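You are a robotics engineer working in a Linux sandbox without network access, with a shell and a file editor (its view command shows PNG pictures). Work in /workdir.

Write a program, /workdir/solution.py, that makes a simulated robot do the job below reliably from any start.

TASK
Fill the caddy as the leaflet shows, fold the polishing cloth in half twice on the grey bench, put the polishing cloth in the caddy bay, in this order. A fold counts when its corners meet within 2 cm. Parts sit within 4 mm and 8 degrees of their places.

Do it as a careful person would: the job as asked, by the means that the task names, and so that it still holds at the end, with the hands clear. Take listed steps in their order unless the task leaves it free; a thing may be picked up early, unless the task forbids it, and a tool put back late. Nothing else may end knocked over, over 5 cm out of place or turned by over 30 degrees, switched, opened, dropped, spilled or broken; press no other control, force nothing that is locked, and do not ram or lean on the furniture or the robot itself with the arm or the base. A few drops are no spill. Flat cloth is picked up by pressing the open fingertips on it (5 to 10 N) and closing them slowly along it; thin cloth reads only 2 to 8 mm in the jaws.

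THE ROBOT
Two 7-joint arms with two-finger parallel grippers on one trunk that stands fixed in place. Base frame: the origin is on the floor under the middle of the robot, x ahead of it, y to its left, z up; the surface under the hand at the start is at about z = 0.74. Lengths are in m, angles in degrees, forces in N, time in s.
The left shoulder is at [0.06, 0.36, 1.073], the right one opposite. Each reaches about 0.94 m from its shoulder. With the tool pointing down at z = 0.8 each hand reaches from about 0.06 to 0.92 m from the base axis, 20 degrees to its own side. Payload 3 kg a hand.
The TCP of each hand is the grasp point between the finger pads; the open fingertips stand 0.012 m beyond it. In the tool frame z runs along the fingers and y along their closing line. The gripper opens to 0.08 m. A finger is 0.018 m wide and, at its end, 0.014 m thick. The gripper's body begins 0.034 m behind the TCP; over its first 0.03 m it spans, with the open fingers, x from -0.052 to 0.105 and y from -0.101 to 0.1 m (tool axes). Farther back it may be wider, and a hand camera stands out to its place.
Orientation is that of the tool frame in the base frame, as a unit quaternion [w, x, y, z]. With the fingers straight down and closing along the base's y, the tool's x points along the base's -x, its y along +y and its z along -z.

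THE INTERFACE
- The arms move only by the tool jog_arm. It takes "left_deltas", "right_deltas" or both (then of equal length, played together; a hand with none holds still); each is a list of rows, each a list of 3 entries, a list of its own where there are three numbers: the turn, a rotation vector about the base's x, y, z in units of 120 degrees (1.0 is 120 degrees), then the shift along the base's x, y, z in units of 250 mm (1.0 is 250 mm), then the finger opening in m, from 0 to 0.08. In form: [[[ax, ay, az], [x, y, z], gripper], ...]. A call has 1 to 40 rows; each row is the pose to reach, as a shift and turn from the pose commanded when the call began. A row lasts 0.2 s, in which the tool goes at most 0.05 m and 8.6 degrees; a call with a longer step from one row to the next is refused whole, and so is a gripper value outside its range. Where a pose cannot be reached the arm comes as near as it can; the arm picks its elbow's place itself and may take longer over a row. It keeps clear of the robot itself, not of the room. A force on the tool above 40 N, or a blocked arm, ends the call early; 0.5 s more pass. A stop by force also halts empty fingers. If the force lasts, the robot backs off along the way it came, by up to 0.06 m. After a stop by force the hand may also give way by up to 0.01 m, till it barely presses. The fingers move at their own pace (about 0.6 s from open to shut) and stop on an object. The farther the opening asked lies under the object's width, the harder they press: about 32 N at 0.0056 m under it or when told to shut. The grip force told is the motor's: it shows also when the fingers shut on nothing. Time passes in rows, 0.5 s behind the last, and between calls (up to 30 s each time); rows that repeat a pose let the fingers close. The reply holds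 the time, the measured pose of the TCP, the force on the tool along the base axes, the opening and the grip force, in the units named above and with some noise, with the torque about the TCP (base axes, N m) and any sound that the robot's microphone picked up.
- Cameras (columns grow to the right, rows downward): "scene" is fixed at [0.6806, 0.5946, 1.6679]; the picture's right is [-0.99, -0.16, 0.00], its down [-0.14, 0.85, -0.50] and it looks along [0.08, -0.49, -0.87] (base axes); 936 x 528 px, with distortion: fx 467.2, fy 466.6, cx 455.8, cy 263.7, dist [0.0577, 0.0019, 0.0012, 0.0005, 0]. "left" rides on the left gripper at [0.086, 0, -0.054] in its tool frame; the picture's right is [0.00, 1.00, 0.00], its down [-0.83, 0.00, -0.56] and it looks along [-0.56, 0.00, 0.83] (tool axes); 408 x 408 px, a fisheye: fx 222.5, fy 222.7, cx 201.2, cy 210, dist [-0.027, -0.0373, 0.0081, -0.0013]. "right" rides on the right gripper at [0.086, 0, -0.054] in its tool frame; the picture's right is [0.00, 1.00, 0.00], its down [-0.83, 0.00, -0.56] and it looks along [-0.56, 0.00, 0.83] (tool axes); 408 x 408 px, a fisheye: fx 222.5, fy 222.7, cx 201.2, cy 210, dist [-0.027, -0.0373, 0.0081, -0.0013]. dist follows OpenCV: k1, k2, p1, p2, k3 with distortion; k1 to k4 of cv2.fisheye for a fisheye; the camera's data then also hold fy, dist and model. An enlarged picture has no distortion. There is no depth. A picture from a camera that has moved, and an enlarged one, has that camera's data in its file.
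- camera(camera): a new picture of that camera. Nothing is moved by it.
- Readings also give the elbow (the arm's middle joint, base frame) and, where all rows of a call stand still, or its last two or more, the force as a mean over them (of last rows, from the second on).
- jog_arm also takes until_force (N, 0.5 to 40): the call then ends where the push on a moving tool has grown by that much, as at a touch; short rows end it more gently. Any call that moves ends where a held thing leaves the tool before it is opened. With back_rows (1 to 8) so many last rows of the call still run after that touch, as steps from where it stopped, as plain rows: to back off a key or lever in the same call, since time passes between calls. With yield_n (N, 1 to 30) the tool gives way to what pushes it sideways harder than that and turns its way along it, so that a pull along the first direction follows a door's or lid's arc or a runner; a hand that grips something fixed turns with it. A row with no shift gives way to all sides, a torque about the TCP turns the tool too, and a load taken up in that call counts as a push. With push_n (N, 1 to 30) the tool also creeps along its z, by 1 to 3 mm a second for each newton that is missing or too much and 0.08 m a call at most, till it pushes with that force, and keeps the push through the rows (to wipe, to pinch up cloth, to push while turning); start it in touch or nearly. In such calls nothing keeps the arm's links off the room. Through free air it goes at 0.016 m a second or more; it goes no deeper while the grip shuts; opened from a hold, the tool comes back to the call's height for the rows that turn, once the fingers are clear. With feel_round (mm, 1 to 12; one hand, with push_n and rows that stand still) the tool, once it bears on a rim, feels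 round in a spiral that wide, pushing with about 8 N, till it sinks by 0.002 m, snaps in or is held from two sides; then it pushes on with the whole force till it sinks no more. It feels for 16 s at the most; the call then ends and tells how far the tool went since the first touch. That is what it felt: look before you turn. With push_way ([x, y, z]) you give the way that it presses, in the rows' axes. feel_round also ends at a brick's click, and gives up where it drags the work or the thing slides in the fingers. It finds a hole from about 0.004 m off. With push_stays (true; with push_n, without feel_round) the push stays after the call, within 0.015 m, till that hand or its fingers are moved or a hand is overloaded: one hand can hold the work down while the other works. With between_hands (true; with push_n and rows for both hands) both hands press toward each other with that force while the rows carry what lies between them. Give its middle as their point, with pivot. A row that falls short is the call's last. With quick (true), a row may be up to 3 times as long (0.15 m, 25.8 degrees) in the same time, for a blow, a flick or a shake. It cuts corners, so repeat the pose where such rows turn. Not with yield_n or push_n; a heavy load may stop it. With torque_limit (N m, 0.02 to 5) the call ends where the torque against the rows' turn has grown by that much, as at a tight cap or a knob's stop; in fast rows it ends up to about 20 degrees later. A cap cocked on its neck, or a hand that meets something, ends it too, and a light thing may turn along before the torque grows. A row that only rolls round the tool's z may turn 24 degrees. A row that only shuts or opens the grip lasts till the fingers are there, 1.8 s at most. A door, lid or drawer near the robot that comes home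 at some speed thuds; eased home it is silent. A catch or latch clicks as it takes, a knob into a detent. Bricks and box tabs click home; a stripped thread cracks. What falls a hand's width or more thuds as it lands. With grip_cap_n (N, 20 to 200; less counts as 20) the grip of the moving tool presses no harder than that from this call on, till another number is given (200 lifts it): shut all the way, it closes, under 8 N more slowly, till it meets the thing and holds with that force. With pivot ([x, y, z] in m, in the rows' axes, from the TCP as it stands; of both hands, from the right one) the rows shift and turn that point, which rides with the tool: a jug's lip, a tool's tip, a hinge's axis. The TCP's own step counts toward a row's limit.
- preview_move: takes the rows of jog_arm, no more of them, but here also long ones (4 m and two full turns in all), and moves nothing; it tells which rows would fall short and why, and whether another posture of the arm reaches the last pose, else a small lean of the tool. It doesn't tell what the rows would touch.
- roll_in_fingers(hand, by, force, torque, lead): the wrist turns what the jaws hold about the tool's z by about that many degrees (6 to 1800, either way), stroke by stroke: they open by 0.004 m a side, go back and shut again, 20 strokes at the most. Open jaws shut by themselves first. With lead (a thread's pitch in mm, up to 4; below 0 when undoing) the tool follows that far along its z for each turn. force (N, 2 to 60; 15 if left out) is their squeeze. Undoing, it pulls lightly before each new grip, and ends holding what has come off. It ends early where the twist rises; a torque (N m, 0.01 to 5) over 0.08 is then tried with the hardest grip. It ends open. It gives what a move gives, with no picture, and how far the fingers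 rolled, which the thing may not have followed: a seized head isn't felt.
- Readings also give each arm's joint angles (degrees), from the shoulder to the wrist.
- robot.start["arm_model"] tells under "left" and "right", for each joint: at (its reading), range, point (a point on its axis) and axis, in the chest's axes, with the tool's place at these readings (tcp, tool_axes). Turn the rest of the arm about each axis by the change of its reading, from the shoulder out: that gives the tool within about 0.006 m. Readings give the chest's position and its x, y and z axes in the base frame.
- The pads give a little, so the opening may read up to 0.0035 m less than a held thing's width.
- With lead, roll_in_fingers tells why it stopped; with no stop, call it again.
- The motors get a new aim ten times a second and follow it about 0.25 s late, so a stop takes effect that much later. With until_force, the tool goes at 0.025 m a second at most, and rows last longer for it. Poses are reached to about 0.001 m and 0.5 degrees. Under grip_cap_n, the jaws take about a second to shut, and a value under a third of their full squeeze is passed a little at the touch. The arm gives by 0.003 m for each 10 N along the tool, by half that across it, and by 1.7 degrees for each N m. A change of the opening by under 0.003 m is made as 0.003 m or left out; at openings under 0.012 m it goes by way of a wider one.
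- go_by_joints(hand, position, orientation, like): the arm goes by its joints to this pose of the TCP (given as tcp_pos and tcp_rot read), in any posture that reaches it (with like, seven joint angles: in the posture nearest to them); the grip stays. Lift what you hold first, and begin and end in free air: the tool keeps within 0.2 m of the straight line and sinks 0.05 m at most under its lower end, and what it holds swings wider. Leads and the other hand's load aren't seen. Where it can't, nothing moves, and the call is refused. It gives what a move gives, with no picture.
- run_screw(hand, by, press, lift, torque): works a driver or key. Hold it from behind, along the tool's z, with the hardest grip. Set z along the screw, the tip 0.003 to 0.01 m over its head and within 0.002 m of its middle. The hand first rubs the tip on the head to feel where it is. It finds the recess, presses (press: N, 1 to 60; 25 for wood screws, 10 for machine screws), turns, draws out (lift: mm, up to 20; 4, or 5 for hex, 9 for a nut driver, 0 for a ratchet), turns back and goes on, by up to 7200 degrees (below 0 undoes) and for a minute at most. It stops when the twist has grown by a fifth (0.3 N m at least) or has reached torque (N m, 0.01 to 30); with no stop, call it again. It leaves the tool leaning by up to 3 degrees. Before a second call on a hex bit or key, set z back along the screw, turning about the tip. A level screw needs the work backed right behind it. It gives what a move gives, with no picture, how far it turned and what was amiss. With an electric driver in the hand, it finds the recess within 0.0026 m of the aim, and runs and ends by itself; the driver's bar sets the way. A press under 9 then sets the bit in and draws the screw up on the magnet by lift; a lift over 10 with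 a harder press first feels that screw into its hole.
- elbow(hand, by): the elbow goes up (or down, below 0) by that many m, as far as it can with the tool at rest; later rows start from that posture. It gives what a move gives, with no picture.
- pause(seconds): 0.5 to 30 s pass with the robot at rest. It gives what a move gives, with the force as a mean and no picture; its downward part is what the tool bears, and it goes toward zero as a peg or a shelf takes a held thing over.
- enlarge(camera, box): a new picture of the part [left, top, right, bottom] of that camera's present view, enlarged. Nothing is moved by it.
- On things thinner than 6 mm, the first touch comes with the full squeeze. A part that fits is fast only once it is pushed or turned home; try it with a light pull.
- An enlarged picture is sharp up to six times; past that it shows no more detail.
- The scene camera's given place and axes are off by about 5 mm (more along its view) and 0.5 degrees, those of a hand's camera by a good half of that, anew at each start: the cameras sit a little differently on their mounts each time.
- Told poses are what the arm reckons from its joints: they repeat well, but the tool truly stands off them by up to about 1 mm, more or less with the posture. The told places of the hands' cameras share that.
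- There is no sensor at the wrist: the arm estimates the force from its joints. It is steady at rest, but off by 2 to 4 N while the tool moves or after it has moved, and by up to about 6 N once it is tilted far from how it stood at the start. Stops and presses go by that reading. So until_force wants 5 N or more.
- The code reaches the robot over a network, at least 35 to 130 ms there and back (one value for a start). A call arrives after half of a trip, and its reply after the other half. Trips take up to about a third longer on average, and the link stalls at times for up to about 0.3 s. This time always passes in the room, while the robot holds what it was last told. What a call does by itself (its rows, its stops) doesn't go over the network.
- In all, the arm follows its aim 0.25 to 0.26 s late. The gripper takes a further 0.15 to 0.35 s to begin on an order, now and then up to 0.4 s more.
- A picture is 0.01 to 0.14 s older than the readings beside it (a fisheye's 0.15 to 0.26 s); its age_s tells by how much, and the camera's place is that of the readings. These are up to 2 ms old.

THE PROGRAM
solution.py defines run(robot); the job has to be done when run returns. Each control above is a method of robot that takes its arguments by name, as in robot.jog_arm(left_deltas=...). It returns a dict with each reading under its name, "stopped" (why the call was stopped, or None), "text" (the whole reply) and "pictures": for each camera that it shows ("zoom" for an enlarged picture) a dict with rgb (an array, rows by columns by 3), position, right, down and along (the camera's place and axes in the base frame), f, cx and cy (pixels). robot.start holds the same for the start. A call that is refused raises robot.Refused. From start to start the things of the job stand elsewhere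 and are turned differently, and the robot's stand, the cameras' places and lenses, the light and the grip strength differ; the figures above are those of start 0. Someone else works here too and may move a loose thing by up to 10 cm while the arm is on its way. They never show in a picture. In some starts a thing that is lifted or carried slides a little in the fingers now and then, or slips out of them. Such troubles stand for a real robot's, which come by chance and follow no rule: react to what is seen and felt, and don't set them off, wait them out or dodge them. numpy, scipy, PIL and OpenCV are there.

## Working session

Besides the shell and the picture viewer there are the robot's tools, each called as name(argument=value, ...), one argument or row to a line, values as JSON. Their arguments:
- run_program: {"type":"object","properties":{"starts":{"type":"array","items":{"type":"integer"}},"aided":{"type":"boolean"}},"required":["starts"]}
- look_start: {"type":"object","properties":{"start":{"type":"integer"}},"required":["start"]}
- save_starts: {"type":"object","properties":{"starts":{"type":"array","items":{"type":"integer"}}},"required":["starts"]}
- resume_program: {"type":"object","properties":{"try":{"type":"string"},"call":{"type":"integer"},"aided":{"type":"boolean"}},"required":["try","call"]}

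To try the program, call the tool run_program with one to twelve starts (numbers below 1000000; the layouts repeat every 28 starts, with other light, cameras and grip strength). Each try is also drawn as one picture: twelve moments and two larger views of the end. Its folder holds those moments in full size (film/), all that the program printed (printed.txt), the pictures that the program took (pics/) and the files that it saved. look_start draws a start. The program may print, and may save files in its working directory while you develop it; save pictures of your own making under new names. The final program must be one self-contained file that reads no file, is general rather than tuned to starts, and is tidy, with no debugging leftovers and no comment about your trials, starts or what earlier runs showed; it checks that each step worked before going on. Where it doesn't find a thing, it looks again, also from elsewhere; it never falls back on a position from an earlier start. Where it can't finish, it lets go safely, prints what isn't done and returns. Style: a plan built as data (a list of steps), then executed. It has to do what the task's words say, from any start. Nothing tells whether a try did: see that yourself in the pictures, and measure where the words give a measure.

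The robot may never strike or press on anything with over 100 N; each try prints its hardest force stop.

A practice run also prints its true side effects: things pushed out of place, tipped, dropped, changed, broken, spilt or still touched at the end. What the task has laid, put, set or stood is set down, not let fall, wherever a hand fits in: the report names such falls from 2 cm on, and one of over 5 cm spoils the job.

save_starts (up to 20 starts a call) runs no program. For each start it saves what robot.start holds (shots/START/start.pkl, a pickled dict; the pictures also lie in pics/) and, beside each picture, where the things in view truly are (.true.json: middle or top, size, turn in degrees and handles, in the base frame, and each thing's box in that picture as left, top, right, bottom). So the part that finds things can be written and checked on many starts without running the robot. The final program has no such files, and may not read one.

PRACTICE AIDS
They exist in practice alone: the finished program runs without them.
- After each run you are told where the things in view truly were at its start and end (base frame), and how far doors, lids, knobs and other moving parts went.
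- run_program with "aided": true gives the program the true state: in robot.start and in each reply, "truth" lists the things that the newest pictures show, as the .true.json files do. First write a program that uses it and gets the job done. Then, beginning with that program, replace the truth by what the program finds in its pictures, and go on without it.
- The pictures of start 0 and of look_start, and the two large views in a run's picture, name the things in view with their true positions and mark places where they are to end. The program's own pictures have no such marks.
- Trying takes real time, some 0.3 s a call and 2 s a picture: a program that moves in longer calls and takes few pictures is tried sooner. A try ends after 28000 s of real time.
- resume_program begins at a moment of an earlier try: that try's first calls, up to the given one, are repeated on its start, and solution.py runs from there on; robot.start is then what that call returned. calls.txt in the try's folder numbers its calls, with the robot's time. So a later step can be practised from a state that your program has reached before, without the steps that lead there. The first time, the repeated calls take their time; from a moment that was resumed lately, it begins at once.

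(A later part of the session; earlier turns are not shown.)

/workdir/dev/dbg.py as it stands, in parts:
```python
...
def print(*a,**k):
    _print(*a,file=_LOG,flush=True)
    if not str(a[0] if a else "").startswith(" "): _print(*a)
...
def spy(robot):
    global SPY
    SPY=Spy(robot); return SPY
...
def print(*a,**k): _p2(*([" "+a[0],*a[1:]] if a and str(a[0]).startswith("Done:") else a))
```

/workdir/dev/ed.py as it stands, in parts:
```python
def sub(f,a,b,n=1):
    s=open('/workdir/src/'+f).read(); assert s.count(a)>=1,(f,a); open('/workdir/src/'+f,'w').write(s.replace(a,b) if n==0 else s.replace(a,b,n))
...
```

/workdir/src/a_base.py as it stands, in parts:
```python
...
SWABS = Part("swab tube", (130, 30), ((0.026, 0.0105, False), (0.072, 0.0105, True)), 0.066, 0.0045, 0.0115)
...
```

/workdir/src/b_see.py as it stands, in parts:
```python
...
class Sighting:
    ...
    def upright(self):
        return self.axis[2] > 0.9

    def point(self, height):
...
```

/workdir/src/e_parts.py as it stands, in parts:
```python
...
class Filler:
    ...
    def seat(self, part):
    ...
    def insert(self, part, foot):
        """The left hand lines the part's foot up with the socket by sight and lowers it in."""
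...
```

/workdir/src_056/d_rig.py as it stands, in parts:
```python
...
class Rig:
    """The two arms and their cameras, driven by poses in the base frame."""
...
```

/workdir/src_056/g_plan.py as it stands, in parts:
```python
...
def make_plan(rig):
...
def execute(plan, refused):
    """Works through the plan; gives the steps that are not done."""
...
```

run_program(
  starts=[225,227,228,230,231,233,237,239,243,246,247,250],
  aided=true,
)

```text
start 225: the program crashed; ended at 103 s after 64 calls; force stops 0; side effects: none; picture: runs/057_start225/film.png
truly, at the start (base frame, m): care caddy middle [0.838, 0.248, 0.752], turned 18.0 degrees; pocket spray middle [0.688, -0.275, 0.789], turned -90.0 degrees; swab tube middle [0.797, -0.27, 0.776], turned -88.0 degrees; dusting brush middle [0.593, -0.246, 0.781], turned -83.0 degrees; polishing cloth middle [0.691, -0.014, 0.755], its own corners [[0.723, 0.052, 0.746], [0.66, 0.009, 0.741], [0.649, -0.133, 0.741], [0.795, 0.013, 0.741]], 25% lying open; grey bench top [0.888, 0.075, 0.74], turned -90.0 degrees; caddy bay top [0.847, 0.221, 0.744], turned 18.0 degrees
truly, at the end (base frame, m): care caddy middle [0.838, 0.248, 0.752], turned 18.0 degrees; pocket spray middle [0.591, 0.018, 0.756], turned -20.0 degrees; swab tube middle [0.797, -0.27, 0.776], turned -88.0 degrees; dusting brush middle [0.593, -0.246, 0.781], turned -83.0 degrees; polishing cloth middle [0.691, -0.014, 0.755], its own corners [[0.723, 0.052, 0.746], [0.66, 0.009, 0.741], [0.649, -0.133, 0.741], [0.795, 0.013, 0.741]], 25% lying open; grey bench top [0.888, 0.075, 0.74], turned -90.0 degrees; caddy bay top [0.847, 0.221, 0.744], turned 18.0 degrees
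Traceback (most recent call last):
  File "solution.py", line 1857, in run
    D.left=3; left=execute([step],robot.Refused)
                   ~~~~~~~^^^^^^^^^^^^^^^^^^^^^^
  File "solution.py", line 1700, in execute
    step.act()
    ~~~~~~~~^^
  File "solution.py", line 1799, in g
    return f(*a,**k)
  File "solution.py", line 946, in seat
    sighting = bench.locate(hand, part, sighting)
  File "solution.py", line 898, in locate
    rough = find_part(picture, part, self.front, may_stand=rough.upright)
  File "solution.py", line 1759, in g
    r=f(*a,**k); extra=""
  File "solution.py", line 543, in find_part
    guesses = [Sighting(at(middle, floor), UP)] * may_stand + [
              ~~~~~~~~~~~~~~~~~~~~~~~~~~~~~~~~~~^~~~~~~~~~~
TypeError: can't multiply sequence by non-int of type 'numpy.bool'

start 227: the program crashed; ended at 152 s after 93 calls; force stops 0; side effects: none; picture: runs/057_start227/film.png
truly, at the start (base frame, m): care caddy middle [0.667, 0.325, 0.752], turned 168.0 degrees; pocket spray middle [0.538, -0.275, 0.789], turned -90.0 degrees; swab tube middle [0.628, -0.25, 0.776], turned -106.0 degrees; dusting brush middle [0.444, -0.274, 0.781], turned -89.0 degrees; polishing cloth middle [0.541, -0.014, 0.755], its own corners [[0.573, 0.052, 0.746], [0.51, 0.008, 0.741], [0.499, -0.133, 0.741], [0.645, 0.013, 0.741]], 25% lying open; grey bench top [0.738, 0.075, 0.74], turned -90.0 degrees; caddy bay top [0.673, 0.353, 0.744], turned 168.0 degrees
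truly, at the end (base frame, m): care caddy middle [0.667, 0.325, 0.752], turned 168.0 degrees; pocket spray middle [0.681, 0.234, 0.813], turned -21.0 degrees; swab tube middle [0.628, -0.25, 0.776], turned -106.0 degrees; dusting brush middle [0.444, -0.274, 0.781], turned -89.0 degrees; polishing cloth middle [0.541, -0.014, 0.755], its own corners [[0.573, 0.052, 0.746], [0.51, 0.008, 0.741], [0.499, -0.133, 0.741], [0.645, 0.013, 0.741]], 25% lying open; grey bench top [0.738, 0.075, 0.74], turned -90.0 degrees; caddy bay top [0.673, 0.353, 0.744], turned 168.0 degrees; care caddy leaflet middle [0.952, -0.019, 0.873], turned -81.0 degrees
Traceback (most recent call last):
  File "solution.py", line 1857, in run
    D.left=3; left=execute([step],robot.Refused)
                   ~~~~~~~^^^^^^^^^^^^^^^^^^^^^^
  File "solution.py", line 1700, in execute
    step.act()
    ~~~~~~~~^^
  File "solution.py", line 1799, in g
    return f(*a,**k)
  File "solution.py", line 946, in seat
    sighting = bench.locate(hand, part, sighting)
  File "solution.py", line 898, in locate
    rough = find_part(picture, part, self.front, may_stand=rough.upright)
  File "solution.py", line 1759, in g
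    r=f(*a,**k); extra=""
  File "solution.py", line 543, in find_part
    guesses = [Sighting(at(middle, floor), UP)] * may_stand + [
              ~~~~~~~~~~~~~~~~~~~~~~~~~~~~~~~~~~^~~~~~~~~~~
TypeError: can't multiply sequence by non-int of type 'numpy.bool'

start 228: the program crashed; ended at 99 s after 60 calls; force stops 0; side effects: none; picture: runs/057_start228/film.png
truly, at the start (base frame, m): care caddy middle [0.783, 0.377, 0.752], turned 89.0 degrees; pocket spray middle [0.638, -0.275, 0.789], turned -90.0 degrees; swab tube middle [0.739, -0.257, 0.776], turned -97.0 degrees; dusting brush middle [0.523, -0.277, 0.781], turned -110.0 degrees; polishing cloth middle [0.641, -0.014, 0.755], its own corners [[0.673, 0.052, 0.746], [0.61, 0.009, 0.741], [0.599, -0.133, 0.741], [0.745, 0.013, 0.741]], 25% lying open; grey bench top [0.838, 0.075, 0.74], turned -90.0 degrees; caddy bay top [0.811, 0.377, 0.744], turned 89.0 degrees
truly, at the end (base frame, m): care caddy middle [0.783, 0.377, 0.752], turned 89.0 degrees; pocket spray middle [0.583, -0.038, 0.757], turned -66.0 degrees; swab tube middle [0.739, -0.257, 0.776], turned -97.0 degrees; dusting brush middle [0.523, -0.277, 0.781], turned -110.0 degrees; polishing cloth middle [0.642, -0.014, 0.753], its own corners [[0.674, 0.053, 0.745], [0.611, 0.01, 0.741], [0.599, -0.133, 0.741], [0.746, 0.013, 0.741]], 25% lying open; grey bench top [0.838, 0.075, 0.74], turned -90.0 degrees; caddy bay top [0.811, 0.377, 0.744], turned 89.0 degrees
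Traceback (most recent call last):
  File "solution.py", line 1857, in run
    D.left=3; left=execute([step],robot.Refused)
                   ~~~~~~~^^^^^^^^^^^^^^^^^^^^^^
  File "solution.py", line 1700, in execute
    step.act()
    ~~~~~~~~^^
  File "solution.py", line 1799, in g
    return f(*a,**k)
  File "solution.py", line 946, in seat
    sighting = bench.locate(hand, part, sighting)
  File "solution.py", line 898, in locate
    rough = find_part(picture, part, self.front, may_stand=rough.upright)
  File "solution.py", line 1759, in g
    r=f(*a,**k); extra=""
  File "solution.py", line 543, in find_part
    guesses = [Sighting(at(middle, floor), UP)] * may_stand + [
              ~~~~~~~~~~~~~~~~~~~~~~~~~~~~~~~~~~^~~~~~~~~~~
TypeError: can't multiply sequence by non-int of type 'numpy.bool'

start 230: the program crashed; ended at 230 s after 140 calls; force stops 0; side effects: none; picture: runs/057_start230/film.png
truly, at the start (base frame, m): care caddy middle [0.758, 0.331, 0.752], turned 2.0 degrees; pocket spray middle [0.638, -0.225, 0.789], turned -90.0 degrees; swab tube middle [0.729, -0.199, 0.776], turned -121.0 degrees; dusting brush middle [0.543, -0.214, 0.781], turned -82.0 degrees; polishing cloth middle [0.641, 0.036, 0.755], its own corners [[0.673, 0.102, 0.746], [0.61, 0.059, 0.741], [0.599, -0.083, 0.741], [0.745, 0.063, 0.741]], 25% lying open; grey bench top [0.838, 0.125, 0.74], turned -90.0 degrees; caddy bay top [0.759, 0.303, 0.744], turned 2.0 degrees
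truly, at the end (base frame, m): care caddy middle [0.758, 0.331, 0.752], turned 2.0 degrees; pocket spray middle [0.688, 0.427, 0.793], turned -22.0 degrees; swab tube middle [0.759, 0.356, 0.754], turned -139.0 degrees; dusting brush middle [0.543, -0.214, 0.781], turned -82.0 degrees; polishing cloth middle [0.641, 0.036, 0.755], its own corners [[0.673, 0.102, 0.746], [0.61, 0.059, 0.741], [0.599, -0.083, 0.741], [0.745, 0.063, 0.741]], 25% lying open; grey bench top [0.838, 0.125, 0.74], turned -90.0 degrees; caddy bay top [0.759, 0.303, 0.744], turned 2.0 degrees; care caddy leaflet middle [1.042, 0.065, 0.873], turned -89.0 degrees
Traceback (most recent call last):
  File "solution.py", line 1857, in run
    D.left=3; left=execute([step],robot.Refused)
                   ~~~~~~~^^^^^^^^^^^^^^^^^^^^^^
  File "solution.py", line 1700, in execute
    step.act()
    ~~~~~~~~^^
  File "solution.py", line 1799, in g
    return f(*a,**k)
  File "solution.py", line 946, in seat
    sighting = bench.locate(hand, part, sighting)
  File "solution.py", line 898, in locate
    rough = find_part(picture, part, self.front, may_stand=rough.upright)
  File "solution.py", line 1759, in g
    r=f(*a,**k); extra=""
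  File "solution.py", line 543, in find_part
    guesses = [Sighting(at(middle, floor), UP)] * may_stand + [
              ~~~~~~~~~~~~~~~~~~~~~~~~~~~~~~~~~~^~~~~~~~~~~
TypeError: can't multiply sequence by non-int of type 'numpy.bool'

start 231: the program crashed; ended at 218 s after 130 calls; force stops 0; side effects: none; picture: runs/057_start231/film.png
truly, at the start (base frame, m): care caddy middle [0.541, 0.385, 0.752], turned -89.0 degrees; pocket spray middle [0.538, -0.225, 0.789], turned -90.0 degrees; swab tube middle [0.652, -0.209, 0.776], turned -105.0 degrees; dusting brush middle [0.422, -0.214, 0.781], turned -101.0 degrees; polishing cloth middle [0.541, 0.036, 0.755], its own corners [[0.573, 0.102, 0.746], [0.51, 0.058, 0.741], [0.499, -0.083, 0.741], [0.645, 0.063, 0.741]], 25% lying open; grey bench top [0.738, 0.125, 0.74], turned -90.0 degrees; caddy bay top [0.513, 0.384, 0.744], turned -89.0 degrees; care caddy leaflet middle [0.945, 0.147, 0.873], turned -90.0 degrees
truly, at the end (base frame, m): care caddy middle [0.541, 0.385, 0.752], turned -89.0 degrees; pocket spray middle [0.552, 0.397, 0.76], turned -89.0 degrees; swab tube middle [0.652, -0.209, 0.776], turned -105.0 degrees; dusting brush middle [0.422, -0.214, 0.781], turned -101.0 degrees; polishing cloth middle [0.541, 0.036, 0.755], its own corners [[0.573, 0.102, 0.746], [0.51, 0.058, 0.741], [0.499, -0.083, 0.741], [0.645, 0.063, 0.741]], 25% lying open; grey bench top [0.738, 0.125, 0.74], turned -90.0 degrees; caddy bay top [0.513, 0.384, 0.744], turned -89.0 degrees
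Trouble (stand the pocket spray in its socket): stopped in row 3 (right hand): the held thing left the tool; the commanded pose is now the measured one
Trouble (stand the pocket spray in its socket): stopped in row 3 (left hand): the held thing left the tool; the commanded pose is now the measured one
Traceback (most recent call last):
  File "solution.py", line 1857, in run
    D.left=3; left=execute([step],robot.Refused)
                   ~~~~~~~^^^^^^^^^^^^^^^^^^^^^^
  File "solution.py", line 1700, in execute
    step.act()
    ~~~~~~~~^^
  File "solution.py", line 1799, in g
    return f(*a,**k)
  File "solution.py", line 946, in seat
    sighting = bench.locate(hand, part, sighting)
  File "solution.py", line 898, in locate
    rough = find_part(picture, part, self.front, may_stand=rough.upright)
  File "solution.py", line 1759, in g
    r=f(*a,**k); extra=""
  File "solution.py", line 543, in find_part
    guesses = [Sighting(at(middle, floor), UP)] * may_stand + [
              ~~~~~~~~~~~~~~~~~~~~~~~~~~~~~~~~~~^~~~~~~~~~~
TypeError: can't multiply sequence by non-int of type 'numpy.bool'

start 233: the program crashed; ended at 194 s after 115 calls; force stops 0; side effects: none; picture: runs/057_start233/film.png
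truly, at the start (base frame, m): care caddy middle [0.688, 0.345, 0.752], turned -90.0 degrees; pocket spray middle [0.688, -0.275, 0.789], turned -90.0 degrees; swab tube middle [0.759, -0.255, 0.776], turned -79.0 degrees; dusting brush middle [0.578, -0.277, 0.781], turned -114.0 degrees; polishing cloth middle [0.691, -0.014, 0.755], its own corners [[0.723, 0.052, 0.746], [0.66, 0.009, 0.741], [0.649, -0.133, 0.741], [0.795, 0.013, 0.741]], 25% lying open; grey bench top [0.888, 0.075, 0.74], turned -90.0 degrees; caddy bay top [0.66, 0.345, 0.744], turned -90.0 degrees
truly, at the end (base frame, m): care caddy middle [0.688, 0.345, 0.752], turned -90.0 degrees; pocket spray middle [0.933, 0.62, 0.756], turned -116.0 degrees; swab tube middle [0.759, -0.255, 0.776], turned -79.0 degrees; dusting brush middle [0.578, -0.277, 0.781], turned -114.0 degrees; polishing cloth middle [0.691, -0.014, 0.755], its own corners [[0.723, 0.052, 0.746], [0.66, 0.009, 0.741], [0.649, -0.133, 0.741], [0.795, 0.013, 0.741]], 25% lying open; grey bench top [0.888, 0.075, 0.74], turned -90.0 degrees; caddy bay top [0.66, 0.345, 0.744], turned -90.0 degrees; bonding head leaflet middle [1.15, 1.01, 0.863], turned -90.0 degrees
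Trouble (stand the pocket spray in its socket): the left hand cannot hold the pocket spray there
Trouble (stand the pocket spray in its socket): the left hand cannot hold the pocket spray there
Traceback (most recent call last):
  File "solution.py", line 1857, in run
    D.left=3; left=execute([step],robot.Refused)
                   ~~~~~~~^^^^^^^^^^^^^^^^^^^^^^
  File "solution.py", line 1700, in execute
    step.act()
    ~~~~~~~~^^
  File "solution.py", line 1799, in g
    return f(*a,**k)
  File "solution.py", line 946, in seat
    sighting = bench.locate(hand, part, sighting)
  File "solution.py", line 898, in locate
    rough = find_part(picture, part, self.front, may_stand=rough.upright)
  File "solution.py", line 1759, in g
    r=f(*a,**k); extra=""
  File "solution.py", line 543, in find_part
    guesses = [Sighting(at(middle, floor), UP)] * may_stand + [
              ~~~~~~~~~~~~~~~~~~~~~~~~~~~~~~~~~~^~~~~~~~~~~
TypeError: can't multiply sequence by non-int of type 'numpy.bool'

start 237: the program crashed; ended at 123 s after 76 calls; force stops 0; side effects: none; picture: runs/057_start237/film.png
truly, at the start (base frame, m): care caddy middle [0.762, 0.316, 0.752], turned -174.0 degrees; pocket spray middle [0.638, -0.275, 0.789], turned -90.0 degrees; swab tube middle [0.726, -0.263, 0.776], turned -87.0 degrees; dusting brush middle [0.524, -0.256, 0.781], turned -77.0 degrees; polishing cloth middle [0.641, -0.014, 0.755], its own corners [[0.673, 0.052, 0.746], [0.61, 0.009, 0.741], [0.599, -0.133, 0.741], [0.745, 0.013, 0.741]], 25% lying open; grey bench top [0.838, 0.075, 0.74], turned -90.0 degrees; caddy bay top [0.759, 0.344, 0.744], turned -174.0 degrees
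truly, at the end (base frame, m): care caddy middle [0.762, 0.316, 0.752], turned -174.0 degrees; pocket spray middle [0.559, -0.007, 0.756], turned -39.0 degrees; swab tube middle [0.726, -0.263, 0.776], turned -87.0 degrees; dusting brush middle [0.524, -0.256, 0.781], turned -77.0 degrees; polishing cloth middle [0.64, -0.014, 0.754], its own corners [[0.673, 0.051, 0.748], [0.61, 0.009, 0.741], [0.599, -0.133, 0.741], [0.745, 0.014, 0.741]], 25% lying open; grey bench top [0.838, 0.075, 0.74], turned -90.0 degrees; caddy bay top [0.759, 0.344, 0.744], turned -174.0 degrees
Trouble (stand the pocket spray in its socket): stopped in row 3 (left hand): the held thing left the tool; the commanded pose is now the measured one
Traceback (most recent call last):
  File "solution.py", line 1857, in run
    D.left=3; left=execute([step],robot.Refused)
                   ~~~~~~~^^^^^^^^^^^^^^^^^^^^^^
  File "solution.py", line 1700, in execute
    step.act()
    ~~~~~~~~^^
  File "solution.py", line 1799, in g
    return f(*a,**k)
  File "solution.py", line 946, in seat
    sighting = bench.locate(hand, part, sighting)
  File "solution.py", line 898, in locate
    rough = find_part(picture, part, self.front, may_stand=rough.upright)
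  File "solution.py", line 1759, in g
    r=f(*a,**k); extra=""
  File "solution.py", line 543, in find_part
    guesses = [Sighting(at(middle, floor), UP)] * may_stand + [
              ~~~~~~~~~~~~~~~~~~~~~~~~~~~~~~~~~~^~~~~~~~~~~
TypeError: can't multiply sequence by non-int of type 'numpy.bool'

start 239: the program crashed; ended at 201 s after 116 calls; force stops 0; side effects: none; picture: runs/057_start239/film.png
truly, at the start (base frame, m): care caddy middle [0.854, 0.251, 0.752], turned -9.0 degrees; pocket spray middle [0.738, -0.225, 0.789], turned -90.0 degrees; swab tube middle [0.83, -0.226, 0.776], turned -90.0 degrees; dusting brush middle [0.627, -0.216, 0.781], turned -68.0 degrees; polishing cloth middle [0.739, 0.039, 0.754], its own corners [[0.771, 0.109, 0.741], [0.704, 0.051, 0.741], [0.688, -0.074, 0.741], [0.853, 0.071, 0.741]], 28% lying open; grey bench top [0.938, 0.125, 0.74], turned -90.0 degrees; caddy bay top [0.85, 0.223, 0.744], turned -9.0 degrees
truly, at the end (base frame, m): care caddy middle [0.854, 0.251, 0.752], turned -9.0 degrees; pocket spray middle [0.901, 0.634, 0.756], turned -100.0 degrees; swab tube middle [0.83, -0.226, 0.776], turned -90.0 degrees; dusting brush middle [0.627, -0.216, 0.781], turned -68.0 degrees; polishing cloth middle [0.739, 0.039, 0.754], its own corners [[0.771, 0.109, 0.741], [0.704, 0.051, 0.741], [0.688, -0.074, 0.741], [0.853, 0.071, 0.741]], 28% lying open; grey bench top [0.938, 0.125, 0.74], turned -90.0 degrees; caddy bay top [0.85, 0.223, 0.744], turned -9.0 degrees
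Trouble (stand the pocket spray in its socket): stopped in row 3 (left hand): the held thing left the tool; the commanded pose is now the measured one
Trouble (stand the pocket spray in its socket): the pocket spray is no longer where it was
Traceback (most recent call last):
  File "solution.py", line 1857, in run
    D.left=3; left=execute([step],robot.Refused)
                   ~~~~~~~^^^^^^^^^^^^^^^^^^^^^^
  File "solution.py", line 1700, in execute
    step.act()
    ~~~~~~~~^^
  File "solution.py", line 1799, in g
    return f(*a,**k)
  File "solution.py", line 946, in seat
    sighting = bench.locate(hand, part, sighting)
  File "solution.py", line 898, in locate
    rough = find_part(picture, part, self.front, may_stand=rough.upright)
  File "solution.py", line 1759, in g
    r=f(*a,**k); extra=""
  File "solution.py", line 543, in find_part
    guesses = [Sighting(at(middle, floor), UP)] * may_stand + [
              ~~~~~~~~~~~~~~~~~~~~~~~~~~~~~~~~~~^~~~~~~~~~~
TypeError: can't multiply sequence by non-int of type 'numpy.bool'

start 243: the program crashed; ended at 162 s after 95 calls; force stops 0; side effects: none; picture: runs/057_start243/film.png
truly, at the start (base frame, m): care caddy middle [0.718, 0.419, 0.752], turned 163.0 degrees; pocket spray middle [0.588, -0.275, 0.789], turned -90.0 degrees; swab tube middle [0.683, -0.256, 0.776], turned -64.0 degrees; dusting brush middle [0.496, -0.27, 0.781], turned -83.0 degrees; polishing cloth middle [0.591, -0.014, 0.755], its own corners [[0.623, 0.052, 0.746], [0.56, 0.009, 0.741], [0.549, -0.133, 0.741], [0.695, 0.013, 0.741]], 25% lying open; grey bench top [0.788, 0.075, 0.74], turned -90.0 degrees; caddy bay top [0.726, 0.446, 0.744], turned 163.0 degrees; care caddy leaflet middle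 [0.99, 0.096, 0.873], turned -93.0 degrees
truly, at the end (base frame, m): care caddy middle [0.718, 0.419, 0.752], turned 163.0 degrees; pocket spray middle [0.72, 0.311, 0.813], turned -20.0 degrees; swab tube middle [0.683, -0.256, 0.776], turned -64.0 degrees; dusting brush middle [0.496, -0.27, 0.781], turned -83.0 degrees; polishing cloth middle [0.591, -0.014, 0.755], its own corners [[0.623, 0.052, 0.746], [0.56, 0.009, 0.741], [0.549, -0.133, 0.741], [0.695, 0.013, 0.741]], 25% lying open; grey bench top [0.788, 0.075, 0.74], turned -90.0 degrees; caddy bay top [0.726, 0.446, 0.744], turned 163.0 degrees; care caddy leaflet middle [0.99, 0.096, 0.873], turned -93.0 degrees
Traceback (most recent call last):
  File "solution.py", line 1857, in run
    D.left=3; left=execute([step],robot.Refused)
                   ~~~~~~~^^^^^^^^^^^^^^^^^^^^^^
  File "solution.py", line 1700, in execute
    step.act()
    ~~~~~~~~^^
  File "solution.py", line 1799, in g
    return f(*a,**k)
  File "solution.py", line 946, in seat
    sighting = bench.locate(hand, part, sighting)
  File "solution.py", line 898, in locate
    rough = find_part(picture, part, self.front, may_stand=rough.upright)
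  File "solution.py", line 1759, in g
    r=f(*a,**k); extra=""
  File "solution.py", line 543, in find_part
    guesses = [Sighting(at(middle, floor), UP)] * may_stand + [
              ~~~~~~~~~~~~~~~~~~~~~~~~~~~~~~~~~~^~~~~~~~~~~
TypeError: can't multiply sequence by non-int of type 'numpy.bool'

start 246: the program crashed; ended at 219 s after 133 calls; force stops 0; side effects: none; picture: runs/057_start246/film.png
truly, at the start (base frame, m): care caddy middle [0.601, 0.253, 0.752], turned 5.0 degrees; pocket spray middle [0.488, -0.275, 0.789], turned -90.0 degrees; swab tube middle [0.578, -0.275, 0.776], turned -90.0 degrees; dusting brush middle [0.4, -0.246, 0.781], turned -101.0 degrees; polishing cloth middle [0.491, -0.014, 0.755], its own corners [[0.523, 0.052, 0.746], [0.46, 0.009, 0.741], [0.449, -0.133, 0.741], [0.595, 0.013, 0.741]], 25% lying open; grey bench top [0.688, 0.075, 0.74], turned -90.0 degrees; caddy bay top [0.603, 0.225, 0.744], turned 5.0 degrees; care caddy leaflet middle [0.893, 0.155, 0.873], turned -81.0 degrees
truly, at the end (base frame, m): care caddy middle [0.601, 0.253, 0.752], turned 5.0 degrees; pocket spray middle [0.526, 0.344, 0.793], turned -8.0 degrees; swab tube middle [0.581, 0.245, 0.754], turned 5.0 degrees; dusting brush middle [0.4, -0.246, 0.781], turned -101.0 degrees; polishing cloth middle [0.491, -0.014, 0.755], its own corners [[0.523, 0.052, 0.746], [0.46, 0.009, 0.741], [0.449, -0.133, 0.741], [0.595, 0.013, 0.741]], 25% lying open; grey bench top [0.688, 0.075, 0.74], turned -90.0 degrees; caddy bay top [0.603, 0.225, 0.744], turned 5.0 degrees; care caddy leaflet middle [0.893, 0.155, 0.873], turned -81.0 degrees
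Traceback (most recent call last):
  File "solution.py", line 1857, in run
    D.left=3; left=execute([step],robot.Refused)
                   ~~~~~~~^^^^^^^^^^^^^^^^^^^^^^
  File "solution.py", line 1700, in execute
    step.act()
    ~~~~~~~~^^
  File "solution.py", line 1799, in g
    return f(*a,**k)
  File "solution.py", line 946, in seat
    sighting = bench.locate(hand, part, sighting)
  File "solution.py", line 898, in locate
    rough = find_part(picture, part, self.front, may_stand=rough.upright)
  File "solution.py", line 1759, in g
    r=f(*a,**k); extra=""
  File "solution.py", line 543, in find_part
    guesses = [Sighting(at(middle, floor), UP)] * may_stand + [
              ~~~~~~~~~~~~~~~~~~~~~~~~~~~~~~~~~~^~~~~~~~~~~
TypeError: can't multiply sequence by non-int of type 'numpy.bool'

start 247: the program crashed; ended at 151 s after 92 calls; force stops 0; side effects: none; picture: runs/057_start247/film.png
truly, at the start (base frame, m): care caddy middle [0.688, 0.395, 0.752], turned -90.0 degrees; pocket spray middle [0.688, -0.225, 0.789], turned -90.0 degrees; swab tube middle [0.775, -0.208, 0.776], turned -85.0 degrees; dusting brush middle [0.602, -0.247, 0.781], turned -95.0 degrees; polishing cloth middle [0.691, 0.036, 0.755], its own corners [[0.723, 0.102, 0.746], [0.66, 0.058, 0.741], [0.649, -0.083, 0.741], [0.795, 0.063, 0.741]], 25% lying open; grey bench top [0.888, 0.125, 0.74], turned -90.0 degrees; caddy bay top [0.66, 0.395, 0.744], turned -90.0 degrees
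truly, at the end (base frame, m): care caddy middle [0.688, 0.395, 0.752], turned -90.0 degrees; pocket spray middle [0.856, 0.457, 0.764], turned -153.0 degrees; swab tube middle [0.775, -0.208, 0.776], turned -85.0 degrees; dusting brush middle [0.602, -0.247, 0.781], turned -95.0 degrees; polishing cloth middle [0.691, 0.036, 0.755], its own corners [[0.723, 0.102, 0.746], [0.66, 0.058, 0.741], [0.649, -0.083, 0.741], [0.795, 0.063, 0.741]], 25% lying open; grey bench top [0.888, 0.125, 0.74], turned -90.0 degrees; caddy bay top [0.66, 0.395, 0.744], turned -90.0 degrees
Traceback (most recent call last):
  File "solution.py", line 1857, in run
    D.left=3; left=execute([step],robot.Refused)
                   ~~~~~~~^^^^^^^^^^^^^^^^^^^^^^
  File "solution.py", line 1700, in execute
    step.act()
    ~~~~~~~~^^
  File "solution.py", line 1799, in g
    return f(*a,**k)
  File "solution.py", line 946, in seat
    sighting = bench.locate(hand, part, sighting)
  File "solution.py", line 898, in locate
    rough = find_part(picture, part, self.front, may_stand=rough.upright)
  File "solution.py", line 1759, in g
    r=f(*a,**k); extra=""
  File "solution.py", line 543, in find_part
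    guesses = [Sighting(at(middle, floor), UP)] * may_stand + [
              ~~~~~~~~~~~~~~~~~~~~~~~~~~~~~~~~~~^~~~~~~~~~~
TypeError: can't multiply sequence by non-int of type 'numpy.bool'

start 250: the program crashed; ended at 458 s after 266 calls; force stops 0; side effects: none; picture: runs/057_start250/film.png
truly, at the start (base frame, m): care caddy middle [0.638, 0.345, 0.752], turned -90.0 degrees; pocket spray middle [0.638, -0.275, 0.789], turned -90.0 degrees; swab tube middle [0.73, -0.265, 0.776], turned -104.0 degrees; dusting brush middle [0.539, -0.273, 0.781], turned -85.0 degrees; polishing cloth middle [0.641, -0.014, 0.755], its own corners [[0.673, 0.052, 0.746], [0.61, 0.008, 0.741], [0.599, -0.133, 0.741], [0.745, 0.013, 0.741]], 25% lying open; grey bench top [0.838, 0.075, 0.74], turned -90.0 degrees; caddy bay top [0.61, 0.345, 0.744], turned -90.0 degrees
truly, at the end (base frame, m): care caddy middle [0.638, 0.345, 0.752], turned -90.0 degrees; pocket spray middle [0.996, 0.222, 0.756], turned -51.0 degrees; swab tube middle [0.582, 0.075, 0.75], turned -18.0 degrees; dusting brush middle [0.539, -0.273, 0.781], turned -85.0 degrees; polishing cloth middle [0.641, -0.014, 0.755], its own corners [[0.673, 0.052, 0.746], [0.61, 0.008, 0.741], [0.599, -0.133, 0.741], [0.745, 0.013, 0.741]], 25% lying open; grey bench top [0.838, 0.075, 0.74], turned -90.0 degrees; caddy bay top [0.61, 0.345, 0.744], turned -90.0 degrees
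Trouble (stand the pocket spray in its socket): the pocket spray is not in sight
Trouble (stand the pocket spray in its socket): the pocket spray is not in sight
Trouble (stand the pocket spray in its socket): the pocket spray is not in sight
Trouble (stand the pocket spray in its socket): the pocket spray is not in sight
Trouble (stand the pocket spray in its socket): the pocket spray is not in sight
Trouble (stand the pocket spray in its socket): the pocket spray is not in sight
Trouble (stand the pocket spray in its socket): the pocket spray is not in sight
Trouble (stand the pocket spray in its socket): the pocket spray is not in sight
FAILED stand the pocket spray in its socket
Traceback (most recent call last):
  File "solution.py", line 1857, in run
    D.left=3; left=execute([step],robot.Refused)
                   ~~~~~~~^^^^^^^^^^^^^^^^^^^^^^
  File "solution.py", line 1700, in execute
    step.act()
    ~~~~~~~~^^
  File "solution.py", line 1799, in g
    return f(*a,**k)
  File "solution.py", line 946, in seat
    sighting = bench.locate(hand, part, sighting)
  File "solution.py", line 898, in locate
    rough = find_part(picture, part, self.front, may_stand=rough.upright)
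  File "solution.py", line 1759, in g
    r=f(*a,**k); extra=""
  File "solution.py", line 543, in find_part
    guesses = [Sighting(at(middle, floor), UP)] * may_stand + [
              ~~~~~~~~~~~~~~~~~~~~~~~~~~~~~~~~~~^~~~~~~~~~~
TypeError: can't multiply sequence by non-int of type 'numpy.bool'
```

```bash
cd /workdir; python3 - <<'E'
import re,glob
for r in sorted(glob.glob('runs/05[2-6]*/log.txt')):
    L=open(r).read().split('\n'); out=[]; z0=None; part=''
    for i,l in enumerate(L):
        m=re.match(r' == seat.* real \d+ (\w+)',l)
        if m: part=m[1][:2]
        if '== spread' in l: break
        m=re.search(r"\{'grip_cap_n': 40\} ([lr]) \[.*?, .*?, (.*?)\]",l)
        if m: z0=float(m[2]); h=m[1]
        m=re.search(r"\{'until_force': 6\} ([lr]) \[.*?, .*?, (.*?)\]",l)
        if m and z0: out.append(f"{part}{m[1]}{1000*(float(m[2])-z0):+.0f}")
        if 'Trouble' in l and 'held thing' in l: out.append(f"{part}{h}-OUT")
    print(r.split('/')[1],' '.join(out))
E
```

```text
052_start13 por+0 pol-OUT pol-15 pol+36 pol+4 swr+1 swl+4 dur+1 dul+4
052_start14 por-0 pol+4 swr-OUT swl+7 dur+0 dul+4
052_start19 por+0 pol+4 swr-0 swl+23 swl+4 dur+0 dul+4
052_start2 por-0 pol+4 swr+0 swl+4 dur+0 dul+4
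052_start22 por-0 pol+4 swr-0 swl+4 dur-0 dul+23 dul+4
052_start3 por+3 pol-OUT pol-OUT pol+4 swr-0 swl+4 dur+2 dul+4
052_start4 por+0 pol+4 swr+0 swl+6 dur+0 dul+4
052_start6 por+0 pol+4 swr+0 swl+4 dur-0 dul+4
053_start14 
054_start112 por+4 pol-OUT pol+4 swr-0 swl+23 swl+24 swl+4 dur+2 dul+5
054_start113 por+3 pol+4 swr+0 swl+22 swl+23 swl+24 swl+4 dur+0 dul+4
054_start117 por+0 pol+4 swr+0 swl+24 swl+4 dur+0 dul+4
054_start119 por-0 pol+4 swr-0 swl-OUT swl+6 dur+3 dul+8
054_start120 por-0 pol+4 swr-0 swl+6 dur-0 dul+6
054_start121 por+0 pol+4 swr-0 swl+23 swl+4 dur-0 dul+4
054_start122 por-0 pol+5 swr+0 swl-OUT swl+36 swl-OUT swl+22 swl+4 dur-0 dul+4
054_start123 por+0 pol+4 swr-0 swl+4 dur+0 dul+24 dul+4
054_start124 por+0 pol+4 swr+0 swl+4 dur+0 dul+4
054_start127 por-OUT por+0 pol+22 pol+4 swr+0 swl-OUT swl+20 swl-0 dur+0 dul+4
054_start128 por+0 pol+4 swr+0 swl+4 dur+0 dul+4
054_start129 por+0 pol+4 swr-0 swl+22 swl+23 swl+24 swl+4 dur-0 dul+4
055_start140 por-0 pol+8 swr-0 swl+5 dur+1 dul+32 dul+12
055_start142 por-0 pol+4 swr+0 swl+4 dur+0 dul+4
055_start144 por+2 pol+5 swr+1 swl+4 dur+0 dul+4
055_start152 por+0 pol+4 swr+0 swl+4 dur+0 dul+4
055_start155 por+0 pol+13 pol+24 pol+4 swr-0 swl+18 swl+24 swl+23 swl+23 swl+4 dur+0 dul+4
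055_start162 por+0 pol+4 swr-0 swl+4 dur-0 dul+4
056_start196 por+0 pol+4 swr+0 swl+4 dur-0 dul+4
056_start197 por-0 pol+5 swr-0 swl+4 dur+0 dul+4
056_start211 por-0 pol+4 swr+0 swl+24 swl+24 swl+23 swl+4 dur-0 dul+5
056_start214 por+0 pol+29 pol+10 swr+0 swl+4 dur+0 dul+4
056_start216 por+0 pol+4 swr+0 swl+4 dur+0 dul+4
056_start217 por-OUT por-OUT por+0 pol-OUT pol+6 swr+0 swl+5 dur-0 dul+4
056_start218 por+0 pol+4 swr+2 swl+4 dur+1 dul+4
056_start219 por+4 pol+23 pol+4 swr-0 swl-OUT swl+37 swl-OUT
056_start220 por+6 pol+4 swr+3 swl-OUT swl+38 swl+24 swl+4 dur+1 dul+5
056_start221 por+0 pol+4 swr+1 swl-OUT swl+38 swl-OUT swl+38 swl+4 dur-0 dul+34 dul+15
056_start222 por-0 pol+4 swr-0 swl+4 dur-0 dul+4
056_start223 por+1 pol+33 pol+13 swr-0 swl+4 dur+0 dul+30 dul+10
```

```bash
cd /workdir; python3 - <<'E'
import sys; sys.path.insert(0,'dev')
from ed import *
sub('b_see.py',"        return self.axis[2] > 0.9\n","        return bool(self.axis[2] > 0.9)\n")
E
cat > dev/t10.py <<'E'
object.__setattr__(SWABS,"grip_height",0.05)
def run(robot):
    rig=Rig(spy(robot)); plan=make_plan(rig); execute(plan[:4],robot.Refused); print("calls",SPY.n)
E
dev/mk.sh dev/dbg.py dev/t10.py
```

```text
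(no output)
```

run_program(
  starts=[219,220,221,119,122],
  aided=true,
)

```text
start 219: the program ran to its end; ended at 275 s after 166 calls; force stops 0; side effects: none; picture: runs/058_start219/film.png
truly, at the start (base frame, m): care caddy middle [0.688, 0.395, 0.752], turned -90.0 degrees; pocket spray middle [0.688, -0.225, 0.789], turned -90.0 degrees; swab tube middle [0.775, -0.208, 0.776], turned -85.0 degrees; dusting brush middle [0.602, -0.247, 0.781], turned -95.0 degrees; polishing cloth middle [0.691, 0.036, 0.755], its own corners [[0.723, 0.102, 0.746], [0.66, 0.058, 0.741], [0.649, -0.083, 0.741], [0.795, 0.063, 0.741]], 25% lying open; grey bench top [0.888, 0.125, 0.74], turned -90.0 degrees; caddy bay top [0.66, 0.395, 0.744], turned -90.0 degrees
truly, at the end (base frame, m): care caddy middle [0.688, 0.395, 0.752], turned -90.0 degrees; pocket spray middle [0.785, 0.461, 0.793], turned -25.0 degrees; swab tube middle [0.785, 0.392, 0.78], turned -74.0 degrees; dusting brush middle [0.786, 0.327, 0.785], turned -66.0 degrees; polishing cloth middle [0.691, 0.036, 0.755], its own corners [[0.723, 0.102, 0.746], [0.66, 0.058, 0.741], [0.649, -0.083, 0.741], [0.795, 0.063, 0.741]], 25% lying open; grey bench top [0.888, 0.125, 0.74], turned -90.0 degrees; caddy bay top [0.66, 0.395, 0.744], turned -90.0 degrees; care caddy leaflet middle [1.088, 0.049, 0.873], turned -80.0 degrees
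Trouble (stand the pocket spray in its socket): stopped in row 3 (right hand): the held thing left the tool; the commanded pose is now the measured one
calls 166

start 220: the program ran to its end; ended at 316 s after 184 calls; force stops 0; side effects: none; picture: runs/058_start220/film.png
truly, at the start (base frame, m): care caddy middle [0.688, 0.395, 0.752], turned -90.0 degrees; pocket spray middle [0.688, -0.225, 0.789], turned -90.0 degrees; swab tube middle [0.769, -0.208, 0.776], turned -86.0 degrees; dusting brush middle [0.596, -0.234, 0.781], turned -68.0 degrees; polishing cloth middle [0.691, 0.036, 0.755], its own corners [[0.723, 0.102, 0.746], [0.66, 0.059, 0.741], [0.649, -0.083, 0.741], [0.795, 0.063, 0.741]], 25% lying open; grey bench top [0.888, 0.125, 0.74], turned -90.0 degrees; caddy bay top [0.66, 0.395, 0.744], turned -90.0 degrees
truly, at the end (base frame, m): care caddy middle [0.688, 0.395, 0.752], turned -90.0 degrees; pocket spray middle [0.785, 0.462, 0.793], turned -128.0 degrees; swab tube middle [0.785, 0.392, 0.78], turned -78.0 degrees; dusting brush middle [0.785, 0.328, 0.785], turned -39.0 degrees; polishing cloth middle [0.691, 0.036, 0.755], its own corners [[0.723, 0.102, 0.746], [0.66, 0.059, 0.741], [0.649, -0.083, 0.741], [0.795, 0.063, 0.741]], 25% lying open; grey bench top [0.888, 0.125, 0.74], turned -90.0 degrees; caddy bay top [0.66, 0.395, 0.744], turned -90.0 degrees; care caddy leaflet middle [1.097, 0.052, 0.873], turned -90.0 degrees
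Trouble (stand the pocket spray in its socket): stopped in row 3 (left hand): the held thing left the tool; the commanded pose is now the measured one
calls 184

start 221: the program ran to its end; ended at 239 s after 145 calls; force stops 0; side effects: none; picture: runs/058_start221/film.png
truly, at the start (base frame, m): care caddy middle [0.636, 0.357, 0.752], turned -90.0 degrees; pocket spray middle [0.638, -0.225, 0.789], turned -90.0 degrees; swab tube middle [0.731, -0.207, 0.776], turned -96.0 degrees; dusting brush middle [0.543, -0.22, 0.781], turned -95.0 degrees; polishing cloth middle [0.641, 0.036, 0.755], its own corners [[0.673, 0.102, 0.746], [0.61, 0.059, 0.741], [0.599, -0.083, 0.741], [0.745, 0.063, 0.741]], 25% lying open; grey bench top [0.838, 0.125, 0.74], turned -90.0 degrees; caddy bay top [0.608, 0.357, 0.744], turned -90.0 degrees
truly, at the end (base frame, m): care caddy middle [0.636, 0.357, 0.752], turned -90.0 degrees; pocket spray middle [0.732, 0.424, 0.793], turned -20.0 degrees; swab tube middle [0.733, 0.355, 0.78], turned -82.0 degrees; dusting brush middle [0.735, 0.291, 0.785], turned -70.0 degrees; polishing cloth middle [0.641, 0.036, 0.755], its own corners [[0.673, 0.102, 0.746], [0.61, 0.059, 0.741], [0.599, -0.083, 0.741], [0.745, 0.063, 0.741]], 25% lying open; grey bench top [0.838, 0.125, 0.74], turned -90.0 degrees; caddy bay top [0.608, 0.357, 0.744], turned -90.0 degrees; care caddy leaflet middle [1.045, 0.15, 0.873], turned -99.0 degrees
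calls 145

start 119: the program ran to its end; ended at 252 s after 155 calls; force stops 0; side effects: none; picture: runs/058_start119/film.png
truly, at the start (base frame, m): care caddy middle [0.541, 0.385, 0.752], turned -89.0 degrees; pocket spray middle [0.538, -0.225, 0.789], turned -90.0 degrees; swab tube middle [0.652, -0.209, 0.776], turned -105.0 degrees; dusting brush middle [0.422, -0.214, 0.781], turned -101.0 degrees; polishing cloth middle [0.541, 0.036, 0.755], its own corners [[0.573, 0.102, 0.746], [0.51, 0.059, 0.741], [0.499, -0.083, 0.741], [0.645, 0.063, 0.741]], 25% lying open; grey bench top [0.738, 0.125, 0.74], turned -90.0 degrees; caddy bay top [0.513, 0.384, 0.744], turned -89.0 degrees; care caddy leaflet middle [0.945, 0.147, 0.873], turned -90.0 degrees
truly, at the end (base frame, m): care caddy middle [0.541, 0.385, 0.752], turned -89.0 degrees; pocket spray middle [0.639, 0.452, 0.793], turned -3.0 degrees; swab tube middle [0.638, 0.384, 0.78], turned -76.0 degrees; dusting brush middle [0.641, 0.319, 0.785], turned -68.0 degrees; polishing cloth middle [0.541, 0.036, 0.755], its own corners [[0.573, 0.102, 0.746], [0.51, 0.059, 0.741], [0.499, -0.083, 0.741], [0.645, 0.063, 0.741]], 25% lying open; grey bench top [0.738, 0.125, 0.74], turned -90.0 degrees; caddy bay top [0.513, 0.384, 0.744], turned -89.0 degrees; care caddy leaflet middle [0.945, 0.147, 0.873], turned -90.0 degrees
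calls 155

start 122: the program ran to its end; ended at 256 s after 165 calls; force stops 0; side effects: none; picture: runs/058_start122/film.png
truly, at the start (base frame, m): care caddy middle [0.641, 0.306, 0.752], turned -90.0 degrees; pocket spray middle [0.638, -0.275, 0.789], turned -90.0 degrees; swab tube middle [0.725, -0.254, 0.776], turned -82.0 degrees; dusting brush middle [0.541, -0.299, 0.781], turned -82.0 degrees; polishing cloth middle [0.641, -0.014, 0.755], its own corners [[0.673, 0.052, 0.746], [0.61, 0.009, 0.741], [0.599, -0.133, 0.741], [0.745, 0.013, 0.741]], 25% lying open; grey bench top [0.838, 0.075, 0.74], turned -90.0 degrees; caddy bay top [0.613, 0.306, 0.744], turned -90.0 degrees
truly, at the end (base frame, m): care caddy middle [0.641, 0.306, 0.752], turned -90.0 degrees; pocket spray middle [0.738, 0.37, 0.793], turned -23.0 degrees; swab tube middle [0.74, 0.302, 0.78], turned -59.0 degrees; dusting brush middle [0.737, 0.238, 0.785], turned -45.0 degrees; polishing cloth middle [0.641, -0.014, 0.755], its own corners [[0.673, 0.052, 0.746], [0.61, 0.009, 0.741], [0.599, -0.133, 0.741], [0.745, 0.013, 0.741]], 25% lying open; grey bench top [0.838, 0.075, 0.74], turned -90.0 degrees; caddy bay top [0.613, 0.306, 0.744], turned -90.0 degrees; care caddy leaflet middle [1.039, 0.033, 0.873], turned -73.0 degrees
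calls 165
```

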